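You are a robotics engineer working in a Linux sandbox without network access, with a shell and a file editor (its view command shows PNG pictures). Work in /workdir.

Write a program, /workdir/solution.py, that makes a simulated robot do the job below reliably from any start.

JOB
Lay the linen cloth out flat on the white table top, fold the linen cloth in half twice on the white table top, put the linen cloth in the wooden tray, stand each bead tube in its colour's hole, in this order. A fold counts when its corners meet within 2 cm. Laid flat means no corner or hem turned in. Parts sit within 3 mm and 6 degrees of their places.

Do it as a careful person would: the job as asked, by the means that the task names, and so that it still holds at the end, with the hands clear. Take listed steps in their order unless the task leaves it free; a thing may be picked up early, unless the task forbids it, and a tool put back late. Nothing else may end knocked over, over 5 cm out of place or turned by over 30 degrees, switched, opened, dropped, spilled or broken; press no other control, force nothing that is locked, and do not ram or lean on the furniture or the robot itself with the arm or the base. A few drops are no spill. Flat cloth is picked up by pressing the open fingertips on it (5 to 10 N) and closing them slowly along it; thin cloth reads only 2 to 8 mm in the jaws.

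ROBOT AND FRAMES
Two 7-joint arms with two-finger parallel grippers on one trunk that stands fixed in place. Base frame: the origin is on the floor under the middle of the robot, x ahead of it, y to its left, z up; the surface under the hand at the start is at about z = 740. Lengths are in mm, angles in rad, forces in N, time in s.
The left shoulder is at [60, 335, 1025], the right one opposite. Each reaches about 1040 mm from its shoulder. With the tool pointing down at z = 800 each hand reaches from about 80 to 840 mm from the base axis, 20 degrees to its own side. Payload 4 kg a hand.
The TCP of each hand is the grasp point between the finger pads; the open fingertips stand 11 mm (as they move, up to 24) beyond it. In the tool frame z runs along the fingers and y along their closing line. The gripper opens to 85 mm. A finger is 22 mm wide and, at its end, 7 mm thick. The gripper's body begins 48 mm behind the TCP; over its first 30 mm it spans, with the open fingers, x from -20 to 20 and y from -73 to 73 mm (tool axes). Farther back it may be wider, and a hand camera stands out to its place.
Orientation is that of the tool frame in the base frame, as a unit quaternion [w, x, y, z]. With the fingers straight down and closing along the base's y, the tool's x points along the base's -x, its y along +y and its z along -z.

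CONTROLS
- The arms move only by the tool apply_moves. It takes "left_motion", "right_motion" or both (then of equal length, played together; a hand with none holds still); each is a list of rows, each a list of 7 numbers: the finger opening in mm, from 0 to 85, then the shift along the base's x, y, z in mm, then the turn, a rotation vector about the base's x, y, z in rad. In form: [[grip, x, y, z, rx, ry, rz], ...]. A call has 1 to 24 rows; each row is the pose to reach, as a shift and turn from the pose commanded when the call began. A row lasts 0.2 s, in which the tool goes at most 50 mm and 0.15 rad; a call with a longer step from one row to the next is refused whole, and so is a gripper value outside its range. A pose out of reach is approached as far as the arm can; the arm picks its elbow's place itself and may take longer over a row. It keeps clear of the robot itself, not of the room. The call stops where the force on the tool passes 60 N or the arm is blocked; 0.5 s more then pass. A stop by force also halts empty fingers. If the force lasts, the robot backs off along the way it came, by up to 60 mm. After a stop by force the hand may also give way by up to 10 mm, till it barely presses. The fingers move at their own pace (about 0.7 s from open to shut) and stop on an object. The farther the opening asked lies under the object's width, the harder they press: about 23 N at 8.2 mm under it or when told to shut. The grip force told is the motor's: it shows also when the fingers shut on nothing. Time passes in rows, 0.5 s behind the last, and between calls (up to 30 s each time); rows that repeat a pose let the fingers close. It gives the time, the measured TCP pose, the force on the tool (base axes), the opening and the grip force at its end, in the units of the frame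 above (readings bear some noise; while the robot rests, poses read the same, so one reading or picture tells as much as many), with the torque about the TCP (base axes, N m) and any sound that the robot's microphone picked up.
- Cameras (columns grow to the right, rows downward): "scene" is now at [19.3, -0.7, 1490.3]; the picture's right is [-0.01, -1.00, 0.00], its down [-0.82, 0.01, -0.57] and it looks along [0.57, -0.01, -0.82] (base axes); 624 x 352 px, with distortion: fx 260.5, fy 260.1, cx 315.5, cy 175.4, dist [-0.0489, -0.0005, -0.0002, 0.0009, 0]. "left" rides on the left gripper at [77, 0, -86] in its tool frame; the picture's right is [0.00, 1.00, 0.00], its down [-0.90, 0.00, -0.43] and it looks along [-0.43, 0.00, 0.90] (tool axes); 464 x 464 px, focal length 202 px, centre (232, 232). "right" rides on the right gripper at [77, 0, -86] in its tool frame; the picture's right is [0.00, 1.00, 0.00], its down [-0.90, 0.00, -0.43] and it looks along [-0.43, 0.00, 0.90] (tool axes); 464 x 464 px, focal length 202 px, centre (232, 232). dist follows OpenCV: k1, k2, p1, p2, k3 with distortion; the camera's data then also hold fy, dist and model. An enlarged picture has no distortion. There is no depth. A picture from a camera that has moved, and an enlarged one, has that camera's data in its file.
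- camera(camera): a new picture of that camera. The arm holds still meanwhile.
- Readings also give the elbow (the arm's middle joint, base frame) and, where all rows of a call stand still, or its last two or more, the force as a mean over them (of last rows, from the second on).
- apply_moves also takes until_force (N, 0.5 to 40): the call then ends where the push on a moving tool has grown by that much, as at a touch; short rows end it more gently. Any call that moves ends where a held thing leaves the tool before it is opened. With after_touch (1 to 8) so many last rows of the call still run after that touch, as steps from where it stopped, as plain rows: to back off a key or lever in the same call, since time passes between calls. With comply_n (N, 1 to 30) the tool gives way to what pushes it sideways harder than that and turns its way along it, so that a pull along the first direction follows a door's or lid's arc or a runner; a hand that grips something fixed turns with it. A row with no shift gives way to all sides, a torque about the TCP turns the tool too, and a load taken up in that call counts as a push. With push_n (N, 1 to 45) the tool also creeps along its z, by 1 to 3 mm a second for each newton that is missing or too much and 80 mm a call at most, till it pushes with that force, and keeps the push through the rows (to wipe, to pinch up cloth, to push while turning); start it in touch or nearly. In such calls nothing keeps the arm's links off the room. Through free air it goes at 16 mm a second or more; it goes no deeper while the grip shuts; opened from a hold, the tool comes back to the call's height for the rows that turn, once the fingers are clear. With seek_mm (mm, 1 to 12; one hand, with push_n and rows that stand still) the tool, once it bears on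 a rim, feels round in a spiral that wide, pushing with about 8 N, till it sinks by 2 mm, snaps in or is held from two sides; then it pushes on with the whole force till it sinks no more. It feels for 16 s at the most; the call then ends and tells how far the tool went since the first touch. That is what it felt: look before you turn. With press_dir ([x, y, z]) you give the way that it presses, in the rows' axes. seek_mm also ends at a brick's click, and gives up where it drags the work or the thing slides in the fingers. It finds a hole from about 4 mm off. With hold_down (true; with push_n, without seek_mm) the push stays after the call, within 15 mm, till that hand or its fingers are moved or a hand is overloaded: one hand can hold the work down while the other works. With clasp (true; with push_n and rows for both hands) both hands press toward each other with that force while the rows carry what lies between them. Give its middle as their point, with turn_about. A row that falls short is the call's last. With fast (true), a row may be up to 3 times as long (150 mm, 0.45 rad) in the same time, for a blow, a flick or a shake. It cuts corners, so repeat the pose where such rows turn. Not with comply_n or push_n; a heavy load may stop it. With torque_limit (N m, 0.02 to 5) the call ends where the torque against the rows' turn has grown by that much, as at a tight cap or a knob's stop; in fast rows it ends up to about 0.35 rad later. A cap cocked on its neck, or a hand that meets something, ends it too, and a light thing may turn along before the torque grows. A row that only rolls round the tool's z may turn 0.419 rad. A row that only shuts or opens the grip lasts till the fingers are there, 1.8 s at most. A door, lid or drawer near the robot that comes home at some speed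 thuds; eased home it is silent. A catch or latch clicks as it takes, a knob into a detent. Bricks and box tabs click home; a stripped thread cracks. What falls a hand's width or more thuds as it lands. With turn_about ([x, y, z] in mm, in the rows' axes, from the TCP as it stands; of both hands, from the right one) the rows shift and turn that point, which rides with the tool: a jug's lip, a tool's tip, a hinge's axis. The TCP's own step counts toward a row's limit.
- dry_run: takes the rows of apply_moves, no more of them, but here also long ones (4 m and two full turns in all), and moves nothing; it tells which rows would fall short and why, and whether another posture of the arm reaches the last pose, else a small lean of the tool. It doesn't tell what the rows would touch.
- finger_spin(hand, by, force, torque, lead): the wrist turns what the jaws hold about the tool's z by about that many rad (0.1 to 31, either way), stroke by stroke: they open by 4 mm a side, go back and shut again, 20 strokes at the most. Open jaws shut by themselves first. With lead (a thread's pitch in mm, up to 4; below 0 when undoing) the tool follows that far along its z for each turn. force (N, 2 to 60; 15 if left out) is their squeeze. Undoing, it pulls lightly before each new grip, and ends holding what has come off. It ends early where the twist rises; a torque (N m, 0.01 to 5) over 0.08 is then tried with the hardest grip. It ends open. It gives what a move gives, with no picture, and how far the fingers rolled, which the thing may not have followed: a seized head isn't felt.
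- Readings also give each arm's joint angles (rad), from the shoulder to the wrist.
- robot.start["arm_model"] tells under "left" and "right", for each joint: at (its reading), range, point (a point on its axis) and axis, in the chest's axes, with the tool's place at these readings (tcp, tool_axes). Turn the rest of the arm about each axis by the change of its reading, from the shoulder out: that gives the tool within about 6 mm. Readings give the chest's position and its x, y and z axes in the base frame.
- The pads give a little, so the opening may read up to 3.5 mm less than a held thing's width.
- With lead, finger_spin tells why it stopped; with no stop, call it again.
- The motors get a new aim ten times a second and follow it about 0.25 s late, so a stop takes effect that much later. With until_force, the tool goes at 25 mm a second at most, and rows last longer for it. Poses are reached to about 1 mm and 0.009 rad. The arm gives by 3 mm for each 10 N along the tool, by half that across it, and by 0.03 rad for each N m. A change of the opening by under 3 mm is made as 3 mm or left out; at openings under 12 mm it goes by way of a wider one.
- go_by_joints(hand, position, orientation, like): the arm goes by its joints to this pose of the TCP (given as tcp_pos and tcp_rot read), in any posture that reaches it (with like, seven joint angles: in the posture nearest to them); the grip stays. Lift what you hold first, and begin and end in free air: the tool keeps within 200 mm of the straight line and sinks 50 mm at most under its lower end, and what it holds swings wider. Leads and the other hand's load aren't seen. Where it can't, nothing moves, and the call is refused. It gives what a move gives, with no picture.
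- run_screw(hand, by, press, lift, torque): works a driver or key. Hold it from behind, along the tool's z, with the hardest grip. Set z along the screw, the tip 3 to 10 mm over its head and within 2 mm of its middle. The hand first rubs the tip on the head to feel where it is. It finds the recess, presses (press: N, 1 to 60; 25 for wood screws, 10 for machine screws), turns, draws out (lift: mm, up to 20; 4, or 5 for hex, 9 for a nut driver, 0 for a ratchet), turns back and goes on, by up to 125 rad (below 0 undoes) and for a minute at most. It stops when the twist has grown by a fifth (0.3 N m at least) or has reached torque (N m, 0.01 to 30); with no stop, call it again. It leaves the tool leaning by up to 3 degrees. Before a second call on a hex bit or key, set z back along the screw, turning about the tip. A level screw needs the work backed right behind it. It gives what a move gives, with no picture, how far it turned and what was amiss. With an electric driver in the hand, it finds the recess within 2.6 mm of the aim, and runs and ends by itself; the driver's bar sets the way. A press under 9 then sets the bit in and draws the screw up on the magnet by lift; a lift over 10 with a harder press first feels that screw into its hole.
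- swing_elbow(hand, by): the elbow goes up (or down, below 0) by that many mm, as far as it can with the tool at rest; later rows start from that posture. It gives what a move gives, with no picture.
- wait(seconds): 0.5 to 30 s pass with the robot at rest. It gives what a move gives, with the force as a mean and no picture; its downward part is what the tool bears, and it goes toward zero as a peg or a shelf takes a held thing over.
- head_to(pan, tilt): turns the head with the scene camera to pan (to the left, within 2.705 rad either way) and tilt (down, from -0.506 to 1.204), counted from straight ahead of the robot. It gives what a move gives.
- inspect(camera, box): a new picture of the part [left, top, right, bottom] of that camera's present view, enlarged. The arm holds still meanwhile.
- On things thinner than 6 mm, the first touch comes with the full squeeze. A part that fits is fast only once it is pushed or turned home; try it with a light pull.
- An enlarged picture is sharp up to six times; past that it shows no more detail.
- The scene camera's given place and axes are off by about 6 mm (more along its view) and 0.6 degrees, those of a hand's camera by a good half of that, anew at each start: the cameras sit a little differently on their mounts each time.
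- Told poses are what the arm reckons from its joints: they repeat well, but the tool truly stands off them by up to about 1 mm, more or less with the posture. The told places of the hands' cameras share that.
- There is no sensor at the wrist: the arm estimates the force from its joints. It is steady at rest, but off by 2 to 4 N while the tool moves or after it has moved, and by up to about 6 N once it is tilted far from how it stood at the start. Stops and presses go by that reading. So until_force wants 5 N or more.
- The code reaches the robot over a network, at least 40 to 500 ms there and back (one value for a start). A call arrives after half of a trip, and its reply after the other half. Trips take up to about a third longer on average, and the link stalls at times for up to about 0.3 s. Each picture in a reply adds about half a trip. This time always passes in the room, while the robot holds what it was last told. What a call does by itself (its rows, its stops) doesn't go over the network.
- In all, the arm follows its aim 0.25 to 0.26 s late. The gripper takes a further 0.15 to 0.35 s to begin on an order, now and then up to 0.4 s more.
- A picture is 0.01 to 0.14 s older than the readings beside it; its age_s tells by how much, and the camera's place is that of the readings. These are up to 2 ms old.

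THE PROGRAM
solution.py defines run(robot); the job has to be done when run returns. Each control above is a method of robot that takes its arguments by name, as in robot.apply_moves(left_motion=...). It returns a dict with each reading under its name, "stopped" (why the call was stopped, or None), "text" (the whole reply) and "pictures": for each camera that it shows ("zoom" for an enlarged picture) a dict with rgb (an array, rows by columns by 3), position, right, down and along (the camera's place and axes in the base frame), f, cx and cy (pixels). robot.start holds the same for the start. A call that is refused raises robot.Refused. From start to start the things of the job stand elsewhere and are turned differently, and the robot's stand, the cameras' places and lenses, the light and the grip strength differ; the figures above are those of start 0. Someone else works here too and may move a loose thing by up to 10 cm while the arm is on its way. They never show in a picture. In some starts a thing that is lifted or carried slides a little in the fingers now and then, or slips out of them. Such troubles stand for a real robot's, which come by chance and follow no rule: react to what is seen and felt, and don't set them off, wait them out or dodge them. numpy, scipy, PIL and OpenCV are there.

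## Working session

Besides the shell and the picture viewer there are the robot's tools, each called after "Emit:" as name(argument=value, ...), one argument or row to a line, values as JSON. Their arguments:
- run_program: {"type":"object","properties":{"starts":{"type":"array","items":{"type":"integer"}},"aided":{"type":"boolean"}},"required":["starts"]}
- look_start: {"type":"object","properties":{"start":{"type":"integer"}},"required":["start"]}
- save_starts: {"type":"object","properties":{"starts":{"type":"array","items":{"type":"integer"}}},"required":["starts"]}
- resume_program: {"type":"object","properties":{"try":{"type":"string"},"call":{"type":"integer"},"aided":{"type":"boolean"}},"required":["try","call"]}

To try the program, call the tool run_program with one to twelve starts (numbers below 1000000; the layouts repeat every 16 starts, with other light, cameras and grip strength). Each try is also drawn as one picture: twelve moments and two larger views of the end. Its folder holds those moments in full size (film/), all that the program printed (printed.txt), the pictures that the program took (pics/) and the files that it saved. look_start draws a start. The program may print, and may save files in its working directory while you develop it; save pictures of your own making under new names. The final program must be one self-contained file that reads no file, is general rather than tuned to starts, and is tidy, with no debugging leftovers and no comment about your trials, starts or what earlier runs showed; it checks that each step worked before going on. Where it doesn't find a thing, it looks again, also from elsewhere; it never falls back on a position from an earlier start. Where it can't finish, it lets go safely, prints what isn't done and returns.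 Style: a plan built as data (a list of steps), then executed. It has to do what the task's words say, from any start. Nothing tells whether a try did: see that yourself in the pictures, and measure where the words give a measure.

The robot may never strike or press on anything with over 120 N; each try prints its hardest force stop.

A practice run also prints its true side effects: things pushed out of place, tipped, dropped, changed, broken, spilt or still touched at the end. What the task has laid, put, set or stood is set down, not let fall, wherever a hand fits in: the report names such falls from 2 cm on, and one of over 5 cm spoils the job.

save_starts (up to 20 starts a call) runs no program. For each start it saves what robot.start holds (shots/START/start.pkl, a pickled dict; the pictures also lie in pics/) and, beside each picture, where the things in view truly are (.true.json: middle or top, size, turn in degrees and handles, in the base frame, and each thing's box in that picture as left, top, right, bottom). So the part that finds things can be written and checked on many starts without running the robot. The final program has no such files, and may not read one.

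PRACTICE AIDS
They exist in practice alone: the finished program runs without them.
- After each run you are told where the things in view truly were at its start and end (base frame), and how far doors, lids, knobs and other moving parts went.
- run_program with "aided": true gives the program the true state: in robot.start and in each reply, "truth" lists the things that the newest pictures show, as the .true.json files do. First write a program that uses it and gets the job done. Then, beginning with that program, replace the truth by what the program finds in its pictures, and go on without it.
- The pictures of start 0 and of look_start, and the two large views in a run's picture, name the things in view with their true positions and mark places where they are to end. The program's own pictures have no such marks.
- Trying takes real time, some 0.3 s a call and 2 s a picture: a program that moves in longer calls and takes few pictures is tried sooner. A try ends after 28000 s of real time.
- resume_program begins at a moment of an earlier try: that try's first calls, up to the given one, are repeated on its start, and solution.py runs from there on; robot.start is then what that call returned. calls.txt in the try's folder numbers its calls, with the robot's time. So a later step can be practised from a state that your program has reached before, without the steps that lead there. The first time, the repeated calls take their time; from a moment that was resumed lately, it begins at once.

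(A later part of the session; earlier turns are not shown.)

```bash
cd /workdir; ls; ls src dev; wc -l src/*.py; cat dev/mk.sh dev/brief.sh; cat /tmp/exp.py
```

```text
__pycache__
data
dev
pics
runs
shots
solution.py
src
start0
dev:
base.py
brief.sh
common.py
hook.py
kin.py
layouts.py
load.py
mk.sh
mont.py
mot.py
view.py
vis.py

src:
a_head.py
b_geom.py
c_picture.py
d_things.py
e_outline.py
f_arms.py
g_bench.py
h_handle.py
i_flat.py
k_tubes.py
   52 src/a_head.py
  112 src/b_geom.py
   94 src/c_picture.py
  120 src/d_things.py
   98 src/e_outline.py
  201 src/f_arms.py
  111 src/g_bench.py
   86 src/h_handle.py
  184 src/i_flat.py
  131 src/k_tubes.py
 1189 total
cd /workdir; cat src/[a-z]_*.py dev/hook.py /tmp/exp.py > solution.py && python3 -m py_compile solution.py
# brief.sh RUN [pattern]
for d in $(ls -d /workdir/runs/$1_start* | sort -t t -k3 -n); do echo "== ${d##*start}: $(grep -E "${2:-.}" $d/log.txt | sed -E 's/^\[([0-9]+) [0-9]+s\] +//; s/\[\[.*//; s/it is not spread out//; s/STATE +area [0-9.]+ open/->/; s/ACT //; s/ lean0.0//g' | cut -c1-${3:-110} | tr '\n' '|')"; done
LAYS=5
def run(robot):
    b=Bench(robot); attempt(find_the_table,b)
    attempt(lay_flat,b); look_away(b)
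```

```bash
cd /workdir; cat src/a_head.py src/b_geom.py src/c_picture.py
```

```text
"""Lay a cloth flat, fold it twice, put it in the tray, and stand the bead tubes in their holes.

Lengths are in mm and angles in rad, in the robot's base frame. The file goes from geometry over
pictures and arm moves to the skills of the job; PLAN, at the end, lists the steps that run() executes.
"""
import heapq
from dataclasses import dataclass, replace
from functools import partial

import cv2
import numpy as np
from scipy.ndimage import gaussian_filter1d, maximum_filter1d
from scipy.optimize import least_squares
from scipy.spatial.transform import Rotation

# The robot.
HANDS = ("left", "right")
SIDE = {"left": 1, "right": -1}
SHOULDER = {"left": np.array([60., 335., 1025.]), "right": np.array([60., -335., 1025.])}
TIP_BEYOND_TCP = 24.
WRIST_BEHIND_TIP = 333.5
EASY_REACH, FULL_REACH = 680., 710.       # from shoulder to wrist
CAMERA_ON_TOOL = np.array([77., 0., -86.])
CAMERA_AXES = np.array([[0., 1., 0.], [-.9027, 0., -.4302], [-.4302, 0., .9027]]).T
HAND_CAMERA = {"f": 202., "cx": 232., "cy": 232.}
ELBOW_UP = [-.6, .3, -.6, 1.9, .2, .9, 0.]

# The things of the job.
TABLE_Z = 740.
TABLE_SIZE = (680., 625.)
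CLOTH_SIDE = 274.
TRAY_SIZE = (234., 184.)
TRAY_INNER = 174.
TRAY_FLOOR_Z, RACK_Z = 745., 768.
HOLE_PITCH, HOLES_FROM_TRAY = 46., 117.
RING_RADII = (14.3, 20.3)
CAP_RADIUS, TUBE_HEIGHT = 12., 56.
CAP_Z = TABLE_Z + TUBE_HEIGHT
HOLE_FLOOR_Z = 746.
HUES = {"orange": 23., "green": 127., "blue": 227., "pink": 328.}
WOOD_HUE = 32.
NEIGHBOUR_GAP, NEIGHBOUR_TOP = 55., 930.  # things on the table to the left stand this far off and this high


class Trouble(Exception):
    """A step did not come out as it should."""


class Slip(Trouble):
    """What a hand held has left its fingers."""


# ---------------------------------------------------------------- geometry

def norm(v):
    return float(np.linalg.norm(v))


def unit(v):
    return np.asarray(v, float) / max(norm(v), 1e-9)


def heading(angle):
    return np.array([np.cos(angle), np.sin(angle)])


def bearing(v):
    return float(np.arctan2(v[1], v[0]))


def left_of(v):
    return np.array([-v[1], v[0]])


def cross(a, b):
    return a[..., 0] * b[..., 1] - a[..., 1] * b[..., 0]


def wrap(angle):
    return (angle + np.pi) % (2 * np.pi) - np.pi


def at_height(p, z):
    p = np.asarray(p, float)[..., :2]
    return np.concatenate([p, np.full(p.shape[:-1] + (1,), float(z))], -1)


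def turn(vector):
    return Rotation.from_rotvec(vector).as_matrix()


def turn_between(start, end):
    return Rotation.from_matrix(end @ start.T).as_rotvec()


def fit_line(points):
    """A point and the direction of the line through the points; strays count little."""
    weights = np.ones(len(points))
    for _ in range(6):
        middle = weights @ points / weights.sum()
        direction = np.linalg.svd((points - middle) * np.sqrt(weights)[:, None], full_matrices=False)[2][0]
        weights = 1 / (1 + (cross(points - middle, direction) / 1.5) ** 2) ** 2
    return middle, direction * np.sign(direction @ (points[-1] - points[0]))


def meeting(line_a, line_b):
    (p, u), (q, v) = line_a, line_b
    return p + u * cross(q - p, v) / (cross(u, v) or 1e-9)


def fit_circle(points, guess, radius):
    """Middle and radius of the circle through the points, and the share of them that lie on it."""
    def misses(x):
        return np.linalg.norm(points - x[:2], axis=1) - x[2]
    fit = least_squares(misses, [*guess, radius], loss="cauchy", f_scale=.25)
    return fit.x[:2], fit.x[2], float(np.mean(np.abs(misses(fit.x)) < .6))


def polygon_area(points):
    return abs(cross(points, np.roll(points, -1, 0)).sum()) / 2


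@dataclass
class Table:
    """The white top, by its near left corner and the ways to the right and to the back."""
    corner: np.ndarray
    back: np.ndarray

    @property
    def right(self):
        return -left_of(self.back)

    def point(self, across, depth):
        return self.corner + across * self.right + depth * self.back

    def place(self, p):
        d = np.asarray(p)[..., :2] - self.corner
        return np.stack([d @ self.right, d @ self.back], -1)

    def holds(self, p, margin=0.):
        place = self.place(p)
        return np.all((place > margin) & (place < np.array(TABLE_SIZE) - margin), -1)

    def outline(self):
        return np.array([self.point(a * TABLE_SIZE[0], b * TABLE_SIZE[1]) for a in (0, 1) for b in (0, 1)])


@dataclass
class Tray:
    """The tray, by the middle of its well, the way from there to its rack, and the rack's holes."""
    middle: np.ndarray
    to_rack: np.ndarray
    holes: dict

    def distance(self, p):
        """How far points lie outside the tray's footprint; below zero inside."""
        d = np.asarray(p)[..., :2] - self.middle - self.to_rack * (TRAY_SIZE[0] - TRAY_SIZE[1]) / 2
        over = np.abs(np.stack([d @ self.to_rack, d @ left_of(self.to_rack)], -1)) - np.array(TRAY_SIZE) / 2
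        return np.linalg.norm(np.maximum(over, 0), axis=-1) + np.minimum(over.max(-1), 0)

    def shifted(self, way):
        return Tray(self.middle + way, self.to_rack, {colour: hole + way for colour, hole in self.holes.items()})


# ---------------------------------------------------------------- pictures

class View:
    """A picture with its camera; mount is a correction of the camera's place and axes, in its own axes."""

    def __init__(self, picture, camera="scene", mount=np.zeros(6)):
        told = np.stack([picture["right"], picture["down"], picture["along"]], 1)
        self.picture, self.camera = picture, camera
        self.position = picture["position"] + told @ mount[:3]
        self.axes = told @ turn(mount[3:])
        self.focal = np.array([picture["f"], picture.get("fy", picture["f"])])
        self.centre = np.array([picture["cx"], picture["cy"]])
        self.size = np.array(picture["rgb"].shape[1::-1])

    def pixel(self, p):
        d = (np.asarray(p, float) - self.position) @ self.axes
        flat = d[..., :2] / np.maximum(d[..., 2:], 1.)
        if self.picture.get("dist") is not None:
            k1, k2 = self.picture["dist"][:2]
            r2 = np.minimum((flat ** 2).sum(-1, keepdims=True), 3.)
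            flat = flat * (1 + k1 * r2 + k2 * r2 ** 2)
        return self.centre + self.focal * flat

    def shows(self, p):
        pixel = self.pixel(p)
        return np.all((pixel > 2) & (pixel < self.size - 2), -1)

    def relevel(self, p, z_from, z_to):
        """Where the ray through a point at one height meets another height."""
        eye = self.position
        return eye[:2] + (np.asarray(p) - eye[:2]) * (eye[2] - z_to) / (eye[2] - z_from)

    def sample(self, points):
        pixel = self.pixel(points).astype(np.float32) - .5
        return cv2.remap(self.balanced(), pixel[..., 0], pixel[..., 1], cv2.INTER_LINEAR)

    def balanced(self):
        """The colours, scaled so that the table top comes out white."""
        if not hasattr(self, "_balanced"):
            rgb = cv2.GaussianBlur(self.picture["rgb"].astype(np.float32), (0, 0), .6) + 3
            darkest = rgb.min(2)
            self._balanced = rgb / np.median(rgb[darkest >= np.percentile(darkest, 88)], axis=0)
        return self._balanced

    def from_above(self, middle, half, z, step=1.):
        """The level plane at height z as seen from straight above, and the place of each of its pixels."""
        ticks = np.arange(-half, half + step / 2, step)
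        places = np.stack(np.meshgrid(middle[0] + ticks, middle[1] + ticks, indexing="ij"), -1)
        return self.sample(at_height(places, z)), places


def tint(image, hue, width=14.):
    """How strongly each pixel shows this hue: its saturation, fading as its own hue differs."""
    hsv = cv2.cvtColor(image, cv2.COLOR_RGB2HSV)
    off = (hsv[..., 0] - hue + 180) % 360 - 180
    return hsv[..., 1] * np.exp(-(off / width) ** 4) * (hsv[..., 2] > .1)


def cloth_mask(image):
    red, green, blue = np.moveaxis(image, -1, 0)
    return (red > 1.3 * green) & (red > 1.25 * blue) & (np.abs(green - blue) < .2 * (red - np.minimum(green, blue)))


def opened(mask, size):
    return cv2.morphologyEx(mask.astype(np.uint8), cv2.MORPH_OPEN, disc(size))


def closed(mask, size):
    return cv2.morphologyEx(mask.astype(np.uint8), cv2.MORPH_CLOSE, disc(size))


def disc(size):
    return cv2.getStructuringElement(cv2.MORPH_ELLIPSE, (size, size))


def blobs(mask, places):
    """The places of the pixels of each connected part of the mask, the largest first."""
    count, labels, stats, _ = cv2.connectedComponentsWithStats(mask.astype(np.uint8))
    return [places[labels == 1 + k] for k in np.argsort(-stats[1:, cv2.CC_STAT_AREA])[:12]]


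def rim_points(view, middle, z, radii, hue, angles):
    """Where a colour ends, going outward from the middle along each of these bearings."""
    steps = np.arange(*radii, .2)
    ways = np.stack([np.cos(angles), np.sin(angles)], -1)
    colours = view.sample(at_height(middle + ways[:, None] * steps[:, None], z))
    shares = colours / np.maximum(colours.sum(-1, keepdims=True), 1e-3)
    fall = -gaussian_filter1d(shares, 2, axis=1, order=1)
    own = np.median(shares[:, :4].reshape(-1, 3), 0) - np.median(shares[:, -4:].reshape(-1, 3), 0)
    edge = (fall @ own).argmax(1)
    coloured = tint(colours, hue, 20)[np.arange(len(angles)), np.maximum(edge - 8, 0)] > .15
    return (middle + ways * steps[edge, None])[coloured & (edge > 2) & (edge < len(steps) - 3)]
```

```bash
cd /workdir; cat src/e_outline.py src/f_arms.py
```

```text
# ---------------------------------------------------------------- finding the cloth

@dataclass
class Corner:
    """A convex corner of the cloth's outline."""
    index: int          # of its point on the outline
    point: np.ndarray
    tip: np.ndarray     # where its two edges would meet
    inward: np.ndarray
    angle: float        # between its edges, in degrees
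    legs: tuple         # how far each edge runs straight

    @property
    def blunt(self):
        return norm(self.tip - self.point)

    @property
    def likeness(self):
        """How much it looks like one of the cloth's own four corners, from 0 to 1."""
        return float(np.exp(-((self.angle - 88) / 17) ** 2 - (max(self.blunt - 3, 0) / 4) ** 2) * min(min(self.legs) / 45, 1))


class Cloth:
    """The cloth as it lies: its outline, anticlockwise with a point every mm, and the outline's corners."""

    def __init__(self, outline):
        self.outline = outline
        self.area = polygon_area(outline)
        self.middle = (outline.mean(0) + np.array(cv2.minAreaRect(outline.astype(np.float32))[0])) / 2
        before, after = outline - np.roll(outline, 10, 0), np.roll(outline, -10, 0) - outline
        bend = np.arctan2(cross(before, after), (before * after).sum(1))
        sharpest = (bend > .45) & (bend >= maximum_filter1d(bend, 25, mode="wrap"))
        self.corners = [self.corner_at(index) for index in np.flatnonzero(sharpest)]

    def stretch(self, start, end):
        """The points of the outline from one index on to another."""
        return self.outline[(start + np.arange((end - start) % len(self.outline) + 1)) % len(self.outline)]

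    def corner_at(self, index):
        lines, legs = [], []
        for way in (-1, 1):
            edge = self.outline[(index + way * np.arange(4, 300)) % len(self.outline)]
            leg = next((k for k in range(12, len(edge), 3) if np.abs(sag(edge[:k])).max() > 1.5 + .02 * k), len(edge))
            lines.append(fit_line(edge[:min(leg - 2, 36)]))
            legs.append(leg + 2)
        point, tip = self.outline[index], meeting(*lines)
        angle = np.degrees(np.arccos(np.clip(lines[0][1] @ lines[1][1], -1, 1)))
        inward = unit(lines[0][1] + lines[1][1] + .05 * left_of(lines[1][1]))
        return Corner(index, point, tip if norm(tip - point) < 40 else point - 40 * inward, inward, angle, tuple(legs))

    def four_corners(self):
        """The four points of the outline that span the largest quadrilateral, anticlockwise, as indices."""
        count = len(self.outline)
        box = cv2.boxPoints(cv2.minAreaRect(self.outline.astype(np.float32)))
        picks = sorted(int(np.linalg.norm(self.outline - p, axis=1).argmin()) for p in box)
        for k in list(range(4)) * 2:
            a, b = picks[k - 1], picks[(k + 1) % 4]
            picks[k] = (a + int(np.argmin(sag(self.stretch(a, b))))) % count
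        return picks

    def flaw(self):
        """What keeps it from lying flat, or None."""
        picks = self.four_corners()
        points = self.outline[picks]
        sides = np.linalg.norm(points - np.roll(points, 1, 0), axis=1)
        if self.area < .93 * CLOTH_SIDE ** 2 or sides.min() < CLOTH_SIDE - 18:
            return "it is not spread out"
        if max(np.abs(sag(self.stretch(picks[k - 1], picks[k]))).max() for k in range(4)) > 13:
            return "a hem is turned in"
        if any(corner.blunt > 5 or not 70 < corner.angle < 106 for corner in map(self.corner_at, picks)):
            return "a corner is turned in"
        return None


def sag(points):
    """How far each point lies to the left of the chord from the first to the last."""
    return cross(unit(points[-1] - points[0]), points - points[0])


def find_cloth(view, middle, half, table=None, z=TABLE_Z + 1):
    """The largest patch of the cloth's colour round the middle, as it shows against the table top."""
    step = 1. if half > 150 else .5
    image, places = view.from_above(middle, half, z, step)
    mask = closed(cloth_mask(image), 3)
    if table is not None:
        mask &= table.holds(places, -NEIGHBOUR_GAP)
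    contours = cv2.findContours(mask, cv2.RETR_EXTERNAL, cv2.CHAIN_APPROX_NONE)[0]
    if not contours or max(map(cv2.contourArea, contours)) * step ** 2 < 1500:
        return None
    columns, rows = max(contours, key=cv2.contourArea)[:, 0].T
    points = gaussian_filter1d(places[rows, columns], 1 / step, axis=0, mode="wrap")
    if cross(points, np.roll(points, -1, 0)).sum() < 0:
        points = points[::-1]
    points = np.vstack([points, points[:1]])
    run = np.concatenate([[0], np.cumsum(np.linalg.norm(np.diff(points, axis=0), axis=1))])
    return Cloth(np.stack([np.interp(np.arange(0, run[-1]), run, column) for column in points.T], 1))


# ---------------------------------------------------------------- moving the arms

@dataclass(frozen=True)
class Pose:
    """Where a hand's fingertips are, the bearing of its camera's side, and how its fingers lean from straight down."""
    hand: str
    tip: np.ndarray
    yaw: float
    lean: np.ndarray

    @property
    def axes(self):
        return turn([self.lean[1], -self.lean[0], 0]) @ turn([0, 0, self.yaw]) @ np.diag([1., -1., -1.])

    @property
    def tcp(self):
        return self.tip - TIP_BEYOND_TCP * self.axes[:, 2]

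    @property
    def reach(self):
        return norm(self.tip - WRIST_BEHIND_TIP * self.axes[:, 2] - SHOULDER[self.hand])

    @property
    def twist(self):
        """The yaw, counted from the way out from the shoulder."""
        return wrap(self.yaw - outward(self.hand, self.tip))

    def at(self, p=None, z=None):
        return replace(self, tip=at_height(self.tip if p is None else p, self.tip[2] if z is None else z))

    def shifted(self, way, z=None):
        return self.at(self.tip[:2] + way, z)

    def within(self, reach=FULL_REACH):
        """The same pose, leaning outward as far as the arm needs."""
        pose, out = self, heading(outward(self.hand, self.tip))
        while pose.reach > reach and norm(pose.lean) < 1.3:
            pose = replace(pose, lean=pose.lean + .02 * out)
        return pose

    def numbers(self):
        return np.array([*self.tip, outward(self.hand, self.tip) + self.twist, *self.lean])

    def hull(self, opening):
        """Points on the outside of the fingers, the gripper's body, the camera and the wrist."""
        boxes = ((11, opening / 2 + 7, 0), (14, opening / 2 + 24, -40), (20, 73, -72), (45, 45, -160), (45, 45, -330))
        points = [(a * x, b * y, z) for x, y, z in boxes for a in (-1, 0, 1) for b in (-1, 0, 1)]
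        points += [(100, y, z) for y in (-25, 25) for z in (-100, -140)]
        return self.tip + np.array(points, float) @ self.axes.T


def outward(hand, p):
    return bearing(np.asarray(p)[:2] - SHOULDER[hand][:2])


def upright(hand, p, z, yaw):
    return Pose(hand, at_height(p, z), yaw, np.zeros(2))


def level_pose(hand, p, z, yaw, least=0.):
    """The pose that leans least while both fingertips stay at one height, or None if none is in reach."""
    way = heading(yaw) * np.sign(np.cos(yaw - outward(hand, p)))
    for lean in np.arange(least, .95, .03):
        pose = Pose(hand, at_height(p, z), yaw, lean * way)
        if max(pose.reach, pose.at(z=z + 70).reach) < FULL_REACH:
            return pose
    return None


def viewpoint(hand, target, distance, twist=0.):
    """A pose whose camera sees the target past the fingers, their tips that far from it."""
    out = outward(hand, target)
    for lean in np.arange(.12, 1.1, .03):
        pose = Pose(hand, target, out + twist, lean * heading(out))
        pose = replace(pose, tip=target - pose.axes @ [50, 0, distance])
        if pose.reach < EASY_REACH:
            break
    return pose


def park_pose(hand):
    return Pose(hand, np.array([330., SIDE[hand] * 470, 1000.]), 0., np.array([.1, 0.]))


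class Arms:
    """The robot's two arms and three cameras."""

    def __init__(self, robot):
        self.robot = robot
        self.reading = robot.start
        self.opening = {hand: 85. if self.gap(hand) > 30 else 0. for hand in HANDS}
        self.mounts = {camera: np.zeros(6) for camera in (*HANDS, "scene")}
        self.head = robot.start["pictures"].get("scene")

    def call(self, control, **arguments):
        try:
            reply = getattr(self.robot, control)(**arguments)
        except self.robot.Refused as refusal:
            raise Trouble(f"{control} was refused: {refusal}") from refusal
        if "left_tcp_pos" in reply:
            self.reading = reply
        return reply

    def gap(self, hand):
        return self.reading[hand + "_finger_gap"]

    def pose(self, hand):
        axes = Rotation.from_quat(np.roll(self.reading[hand + "_tcp_rot"], -1)).as_matrix()
        lean = unit(axes[:2, 2]) * np.arccos(np.clip(-axes[2, 2], -1, 1))
        yaw = bearing(turn([-lean[1], lean[0], 0]) @ axes[:, 0])
        return Pose(hand, self.reading[hand + "_tcp_pos"] + TIP_BEYOND_TCP * axes[:, 2], yaw, lean)

    def rows(self, motions, **options):
        """Play rows as they are; a stop that was not asked for is trouble."""
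        reply = self.call("apply_moves", **{hand + "_motion": np.array(rows, float).tolist() for hand, rows in motions.items()}, **options)
        self.opening.update({hand: float(rows[-1][0]) for hand, rows in motions.items()})
        if "left the tool" in (reply["stopped"] or ""):
            raise Slip("what was held has left the fingers")
        if reply["stopped"] and "until_force" not in options:
            raise Trouble(f"a move was stopped: {reply['stopped']}")
        return bool(reply["stopped"])

    def move(self, *stations, opening=None, step=45., **options):
        """Go through stations, each a pose or a list of poses, one for each moving hand. True if a touch ended it."""
        stations = [station if isinstance(station, list) else [station] for station in stations]
        way = [[self.pose(pose.hand) for pose in stations[0]]]
        for station in stations:
            way += poses_between(way[-1], station, step)
        for first in range(0, len(way) - 1, 24):
            motions = {}
            for start, *later in zip(*way[first:first + 25]):
                grip = self.opening[start.hand] if opening is None else opening
                motions[start.hand] = [[grip, *(pose.tcp - start.tcp), *turn_between(start.axes, pose.axes)] for pose in later]
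            if self.rows(motions, **options):
                return True
        for pose in way[-1]:
            if norm(self.pose(pose.hand).tip - pose.tip) > 25:
                raise Trouble(f"the {pose.hand} hand fell short of its aim")
        return False

    def travel(self, *poses, opening=None, height=860.):
        """Go to these poses the safe way: up, across, and down."""
        here = [self.pose(pose.hand) for pose in poses]
        heights = [max(a.tip[2], b.tip[2], height) for a, b in zip(here, poses)]
        self.move([pose.at(z=z).within() for pose, z in zip(here, heights)],
                  [pose.at(z=z).within() for pose, z in zip(poses, heights)], list(poses), opening=opening)

    def park(self, *hands):
        away = [park_pose(hand) for hand in hands or HANDS if norm(self.pose(hand).tip - park_pose(hand).tip) > 20]
        if away:
            self.travel(*away)

    def reset(self, hand):
        """Park the hand with its elbow up and its wrist in the middle of its range."""
        pose = park_pose(hand)
        self.call("go_by_joints", hand=hand, position=pose.tcp.tolist(), like=ELBOW_UP,
                  orientation=np.roll(Rotation.from_matrix(pose.axes).as_quat(), 1).tolist())

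    def grip(self, hands, opening):
        self.rows({hand: [[opening, 0, 0, 0, 0, 0, 0]] for hand in hands})

    def rise(self, hands, height=30.):
        self.rows({hand: [[self.opening[hand], 0, 0, height * k / 2, 0, 0, 0] for k in (1, 2)] for hand in hands})

    def view(self, camera):
        picture = self.call("camera", camera=camera)["pictures"][camera]
        if camera == "scene":
            self.head = picture
        return View(picture, camera, self.mounts[camera])

    def close_view(self, camera, points):
        """An enlarged picture of the part of the camera's view that holds these points."""
        if camera == "scene":
            whole = View(self.head) if self.head else self.view(camera)
        else:
            pose = self.pose(camera)
            right, down, along = (pose.axes @ CAMERA_AXES).T
            whole = View({**HAND_CAMERA, "position": pose.tcp + pose.axes @ CAMERA_ON_TOOL, "right": right,
                          "down": down, "along": along, "rgb": np.empty((464, 464, 0))})
        pixels = whole.pixel(points)
        low = np.clip(pixels.min(0), 0, whole.size - 40)
        high = np.clip(pixels.max(0), low + 40, whole.size)
        reply = self.call("inspect", camera=camera, box=[int(x) for x in (*low, *high)])
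        return View(reply["pictures"]["zoom"], camera, self.mounts[camera])


def poses_between(starts, ends, step):
    """The stations from one to the next, near enough to each other for one row each."""
    changes = [end.numbers() - start.numbers() for start, end in zip(starts, ends)]
    count = max(max((norm(d[:3]) + TIP_BEYOND_TCP * norm(d[4:])) / step, (abs(d[3]) + norm(d[4:])) / .14) for d in changes)
    stations = []
    for share in np.linspace(0, 1, int(count) + 2)[1:]:
        numbers = [start.numbers() + share * d for start, d in zip(starts, changes)]
        stations.append([Pose(start.hand, n[:3], n[3], n[4:]) for start, n in zip(starts, numbers)])
    return stations


def around(p, z, radius):
    return at_height(np.asarray(p)[:2] + radius * heading(np.arange(8) * np.pi / 4).T, z)
```

```bash
cd /workdir; cat src/d_things.py src/g_bench.py src/h_handle.py
```

```text
# ---------------------------------------------------------------- finding the table, the tray and the tubes

def find_table(view):
    """The bright rectangle of the table's size whose edges stand out best."""
    step, half = 4., 700.
    middle = np.array([650., 0.])
    image, places = view.from_above(middle, half, TABLE_Z, step)
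    seen = view.shows(at_height(places, TABLE_Z))
    light = np.where(seen, np.minimum(image.min(2), 1.1), np.nan).astype(np.float32)
    wide, deep = (int(round(size / step / 2)) for size in TABLE_SIZE)
    centre = (half / step, half / step)
    best = (0., None)
    for degrees in np.arange(-89, 90, 1.):
        spun = cv2.warpAffine(light, cv2.getRotationMatrix2D(centre, -degrees, 1), light.shape, borderValue=np.nan)
        score = 0
        for axis, offset, window in ((0, deep, (2 * wide, 1)), (1, wide, (1, 2 * deep))):
            rise = np.clip(np.nan_to_num(np.roll(spun, -1, axis) - np.roll(spun, 1, axis)), -.15, .15)
            rise, slack = cv2.blur(rise, window), np.ones((3, 3), np.uint8)
            score = score + np.roll(cv2.dilate(rise, slack), offset, axis) + np.roll(cv2.dilate(-rise, slack), -offset, axis)
        score = cv2.GaussianBlur(score * cv2.blur(np.nan_to_num(spun), (2 * wide, 2 * deep)), (0, 0), 1)
        if score.max() > best[0]:
            depth, leftward = np.array(np.unravel_index(score.argmax(), score.shape)) * step - half
            back = heading(np.radians(degrees))
            corner = middle + (depth - TABLE_SIZE[1] / 2) * back + (leftward + TABLE_SIZE[0] / 2) * left_of(back)
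            best = (score.max(), Table(corner, back))
    return best[1] if best[0] > .2 else None


def refine_table(view, table):
    """The table again, from a near view of its front and left edges."""
    lines = []
    offsets = np.arange(-30, 30, .5)
    for along, inward in ((table.right, table.back), (table.back, table.right)):
        feet = table.corner + np.arange(35, 420, 4)[:, None] * along
        points = feet[:, None] + offsets[:, None] * inward
        light = view.sample(at_height(points, TABLE_Z)).min(2)
        rise = gaussian_filter1d(light, 2, axis=1, order=1)
        edge = rise.argmax(1)
        good = view.shows(at_height(points, TABLE_Z)).all(1) & (rise.max(1) > .03) & (light[:, -8:].min(1) > .6)
        if good.sum() < 20:
            return table
        lines.append(fit_line(points[np.arange(len(feet)), edge][good]))
    back = unit(left_of(lines[0][1]) + lines[1][1])
    if abs(lines[0][1] @ lines[1][1]) > .04 or back @ table.back < .995:
        return table
    return Table(meeting((lines[0][0], -left_of(back)), (lines[1][0], back)), back)


def find_rings(view, middle, half):
    """The middle of each coloured ring of the rack that shows well."""
    image, places = view.from_above(middle, half, RACK_Z)
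    inner, outer = RING_RADII
    radius = np.hypot(*np.mgrid[-24:25, -24:25])
    band, beside = (radius > inner) & (radius < outer), (radius < inner - 1) | (radius > outer + 1) & (radius < outer + 4)
    pattern = (band / band.sum() - beside / beside.sum()).astype(np.float32)
    rings = {}
    for colour, hue in HUES.items():
        match = cv2.filter2D(tint(image, hue), -1, pattern)
        if match.max() < .07:
            continue
        guess = places[np.unravel_index(match.argmax(), match.shape)]
        rim = rim_points(view, guess, RACK_Z, (outer - 3.5, outer + 3.5), hue, np.linspace(0, 2 * np.pi, 72, endpoint=False))
        if len(rim) >= 30:
            centre, size, share = fit_circle(rim, guess, outer)
            if abs(size - outer) < 1.5 and share * len(rim) >= 26:
                rings[colour] = centre
    return rings


def find_tray(view, middle, half):
    """The tray, from the rings of its rack; the well lies on the side where the wood is."""
    rings = find_rings(view, middle, half)
    ranks = {colour: rank - 1.5 for rank, colour in enumerate(HUES)}
    if len(rings) < 2:
        return None
    rank, seen = np.array([ranks[colour] for colour in rings]), np.array(list(rings.values()))
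    row = unit((rank - rank.mean()) @ seen)
    rack = seen.mean(0) - rank.mean() * HOLE_PITCH * row
    if np.abs(rack + rank[:, None] * HOLE_PITCH * row - seen).max() > 4:
        return None
    holes = {colour: rack + ranks[colour] * HOLE_PITCH * row for colour in HUES}
    return Tray(rack - HOLES_FROM_TRAY * left_of(row), left_of(row), holes)


def find_wood(view, table):
    """The middle of the largest patch of wood on the table."""
    image, places = view.from_above(table.point(TABLE_SIZE[0] / 2, TABLE_SIZE[1] / 2), 480, RACK_Z, 3.)
    patches = blobs(opened(tint(image, WOOD_HUE, 11) > .2, 5) & table.holds(places, -10), places)
    if not patches or len(patches[0]) * 9 < .15 * np.prod(TRAY_SIZE):
        return None
    return np.array(cv2.minAreaRect(patches[0].astype(np.float32))[0], float)


def spot_cap(view, colour, middle, half, allowed=None, z=CAP_Z):
    """Roughly where a cap of this colour is: the best round spot of its size, or None."""
    image, places = view.from_above(middle, half, z, 1.5)
    radius = np.hypot(*np.mgrid[-12:13, -12:13]) * 1.5
    x, y = np.mgrid[-12:13, -12:13]
    away = unit(middle - view.position[:2])
    inside = radius < CAP_RADIUS - 1
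    around = (radius > CAP_RADIUS + 1) & (radius < CAP_RADIUS + 6) & (x * away[0] + y * away[1] > -5)
    match = cv2.filter2D(tint(image, HUES[colour], 16), -1, (inside / inside.sum() - around / around.sum()).astype(np.float32))
    if allowed is not None:
        match = match * allowed(places)
    return places[np.unravel_index(match.argmax(), match.shape)] if match.max() > .11 else None


def measure_cap(view, colour, guess, z=CAP_Z):
    """Middle and radius of a cap's top at this height, from the part of its rim that faces away from the camera."""
    away = guess - view.position[:2]
    spread = 1.7 if norm(away) > CAP_RADIUS else np.pi
    for _ in range(2):
        rim = rim_points(view, guess, z, (CAP_RADIUS - 4.5, CAP_RADIUS + 4.5), HUES[colour],
                         bearing(away) + np.linspace(-spread, spread, 60))
        if len(rim) < 24:
            return None
        guess, radius, share = fit_circle(rim, guess, CAP_RADIUS)
    return (guess, radius) if share > .55 else None


# ---------------------------------------------------------------- keeping track of the bench

class Bench:
    """The arms, and where the things were last seen."""

    def __init__(self, robot):
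        self.arms = Arms(robot)
        self.table = None
        self.tray = None
        self.tubes = {}
        self.placed = set()

    def top_at(self, points, margin):
        """The height of what stands at or near these points, the cloth aside."""
        top = np.where(self.table.place(points)[..., 0] < margin - NEIGHBOUR_GAP, NEIGHBOUR_TOP, 0.)
        if self.tray:
            top = np.maximum(top, RACK_Z * (self.tray.distance(points) < margin))
        for tube in self.tubes.values():
            height = CAP_Z + (HOLE_FLOOR_Z - TABLE_Z) * (self.tray.distance(tube) < 0)
            top = np.maximum(top, height * (np.linalg.norm(points[..., :2] - tube, axis=-1) < CAP_RADIUS + margin))
        return top

    def has_room(self, pose, opening, margin=6.):
        hull = pose.hull(opening)
        return bool(np.all(hull[:, 2] > self.top_at(hull, margin) + 4))

    def search(self, find):
        """Apply find to the head's view of the table and, till it finds something, to views from the hands."""
        self.arms.park()
        found = find(self.arms.close_view("scene", np.vstack([at_height(self.table.outline(), z) for z in (700, 830)])))
        for hand, across, depth in (("right", 480, 160), ("right", 480, 420), ("left", 180, 160), ("left", 180, 420)):
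            if found is not None:
                break
            self.arms.travel(viewpoint(hand, at_height(self.table.point(across, depth), TABLE_Z), 280))
            found = find(self.arms.view(hand))
            self.arms.park(hand)
        return found

    def tray_in(self, view):
        return find_tray(view, self.table.point(TABLE_SIZE[0] / 2, TABLE_SIZE[1] / 2), 440)

    def tube_in(self, view, colour):
        """Roughly where the tube of this colour stands on the table, its ring on the rack aside."""
        ring = view.relevel(self.tray.holes[colour], RACK_Z, CAP_Z)

        def allowed(places):
            return self.table.holds(places, -10) & (np.linalg.norm(places - ring, axis=-1) > 30) \
                & (self.tray.distance(places) > -15)
        return spot_cap(view, colour, self.table.point(TABLE_SIZE[0] / 2, TABLE_SIZE[1] / 2), 440, allowed)

    def look_over(self):
        """Find the tray again, and such tubes as show."""
        def find(view):
            tray = self.tray_in(view)
            if tray is None and (wood := find_wood(view, self.table)) is not None:
                tray = find_tray(self.arms.close_view(view.camera, around(wood, RACK_Z, 170)), wood, 170)
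            if tray is not None:
                self.tray = tray
                seen = {colour: tray.holes[colour] if colour in self.placed else self.tube_in(view, colour) for colour in HUES}
                self.tubes = {colour: tube for colour, tube in seen.items() if tube is not None}
            return tray
        if self.search(find) is None:
            raise Trouble("the tray was not found")

    def rack(self):
        return np.mean(list(self.tray.holes.values()), 0)


def find_the_table(bench):
    arms = bench.arms
    for hand in HANDS:
        arms.reset(hand)
    for head in (None, (0., .85), (.35, .95), (-.35, .95)):
        if head:
            arms.call("head_to", pan=head[0], tilt=head[1])
        bench.table = find_table(arms.view("scene"))
        if bench.table:
            return bench.look_over()
    raise Trouble("the white table top was not found")


def calibrate_camera(bench, hand):
    """Find how the hand's camera truly sits on its mount, from three views of the rack's rings."""
    arms, sightings = bench.arms, []
    arms.mounts[hand] = np.zeros(6)
    rack = bench.rack()
    for twist, distance in ((-1.3, 130), (0., 270), (1.3, 130)):
        arms.travel(viewpoint(hand, at_height(rack, RACK_Z), distance, twist), height=0.)
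        view = arms.close_view(hand, around(rack, RACK_Z, 120))
        rings = find_rings(view, rack, 130)
        if len(rings) < 2:
            bench.look_over()
            raise Trouble("the rings did not show")
        sightings += [(view, list(HUES).index(colour) - 1.5, (at_height(p, RACK_Z) - view.position) @ view.axes)
                      for colour, p in rings.items()]
    arms.park(hand)

    def misses(x):
        found = []
        for view, rank, ray in sightings:
            eye, way = view.position + view.axes @ x[:3], view.axes @ turn(x[3:6]) @ ray
            found.append(eye[:2] + way[:2] * (RACK_Z - eye[2]) / way[2] - x[6:8] - rank * HOLE_PITCH * heading(x[8]))
        return np.concatenate([np.ravel(found) / .3, x[:3] / [2.5, 2.5, 5.], x[3:6] / .005])

    fit = least_squares(misses, [0, 0, 0, 0, 0, 0, *rack, bearing(-left_of(bench.tray.to_rack))], loss="soft_l1")
    if np.percentile(np.abs(fit.fun[:-6]), 75) > 3:
        bench.look_over()
        raise Trouble("the views of the rings do not agree")
    arms.mounts[hand] = fit.x[:6]


# ---------------------------------------------------------------- looking at the cloth and taking hold of it

DOWN = [0, 0, -1]


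def look_at_cloth(bench, near=None, half=250.):
    """The cloth, from straight above if the left hand gets there; the table's edges are measured along with it."""
    arms, table = bench.arms, bench.table
    for _ in range(3):
        if near is None:
            rough = bench.search(lambda view: find_cloth(view, table.point(TABLE_SIZE[0] / 2, 280), 500, table))
            if rough is None:
                break
            near = rough.middle
        arms.travel(viewpoint("left", at_height(near, TABLE_Z), 280), park_pose("right"), opening=85)
        view = arms.close_view("left", around(near, TABLE_Z, half))
        cloth = find_cloth(view, near, half + 60, table)
        if cloth is not None and np.all(view.shows(at_height(cloth.outline + 4 * (cloth.outline - cloth.middle) / 100, TABLE_Z))):
            return cloth
        near, half = None if cloth is None else cloth.middle, 290.
    raise Trouble("the cloth was not found")


def pinch_options(bench, hand, p, ridge, opening, slack=.8):
    """Poses that pinch up a ridge along about this bearing at p, with their costs, the best first."""
    options = []
    for off in np.arange(-slack, slack + .01, .1):
        for yaw in (ridge + off, ridge + off + np.pi):
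            pose = level_pose(hand, p, TABLE_Z, yaw)
            if pose and abs(pose.twist) < 2.3 and bench.has_room(pose, opening):
                options.append((abs(off) + 1.5 * norm(pose.lean) + .1 * abs(pose.twist), pose))
    return sorted(options, key=lambda option: option[0])


def apart(left, right, opening):
    return np.linalg.norm(left.hull(opening)[:, None] - right.hull(opening), axis=-1).min() > 42


def touch_down(arms, poses, opening):
    """Bring the fingertips to just above the cloth."""
    high = [pose.at(z=TABLE_Z + 55) for pose in poses]
    arms.move(high, high, [pose.at(z=TABLE_Z + 8 + 11 * np.sin(norm(pose.lean))) for pose in poses], opening=opening)


def pinch(arms, poses, opening, force):
    """Press the open fingertips on the cloth, close them along it, and lift a little. True if all hold cloth."""
    hands = [pose.hand for pose in poses]
    touch_down(arms, poses, opening)
    openings = [opening] * 4 + list(np.arange(opening - 10, 11, -10)) + [0, 0]
    arms.rows({hand: [[grip, 0, 0, 0, 0, 0, 0] for grip in openings] for hand in hands}, push_n=force, press_dir=DOWN)
    arms.rise(hands)
    print("pinched", [(hand, arms.gap(hand)) for hand in hands])
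    return holds_cloth(arms, hands)


def holds_cloth(arms, hands):
    return all(arms.gap(hand) > 1. for hand in hands)


def stroke(bench, p, way, length=20., force=4.):
    """Smooth the cloth with the shut fingers, from p along a way."""
    options = [option for hand in HANDS for option in pinch_options(bench, hand, p, bearing(way) + np.pi / 2, 0, 1.5)]
    if options:
        pose = min(options, key=lambda option: option[0] + (option[1].hand == "right"))[1]
        bench.arms.park(*(hand for hand in HANDS if hand != pose.hand))
        bench.arms.travel(pose.at(z=TABLE_Z + 55), opening=0, height=820.)
        bench.arms.move(pose.at(z=TABLE_Z + 8 + 11 * np.sin(norm(pose.lean))))
        shifts = [0, 0, 0, *np.arange(5, length + 1, 5)]
        bench.arms.rows({pose.hand: [[0, *(shift * way), 0, 0, 0, 0] for shift in shifts]}, push_n=force, press_dir=DOWN)
        bench.arms.rise([pose.hand], 50)


def let_go(bench):
    """Set down whatever cloth the hands still hold, on the lane, and take them clear."""
    arms = bench.arms
    for hand in HANDS:
        pose = arms.pose(hand)
        if arms.opening[hand] == 0 and holds_cloth(arms, [hand]):
            place = np.clip(bench.table.place(pose.tip), (70, 120), (220, 330))
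            above = pose.at(bench.table.point(*place), max(pose.tip[2], TABLE_Z + 60)).within()
            arms.move(above, step=35)
            arms.move(above.at(z=TABLE_Z + 25).within(), step=30, until_force=12)
            arms.grip([hand], 50)
            arms.rise([hand], 50)
```

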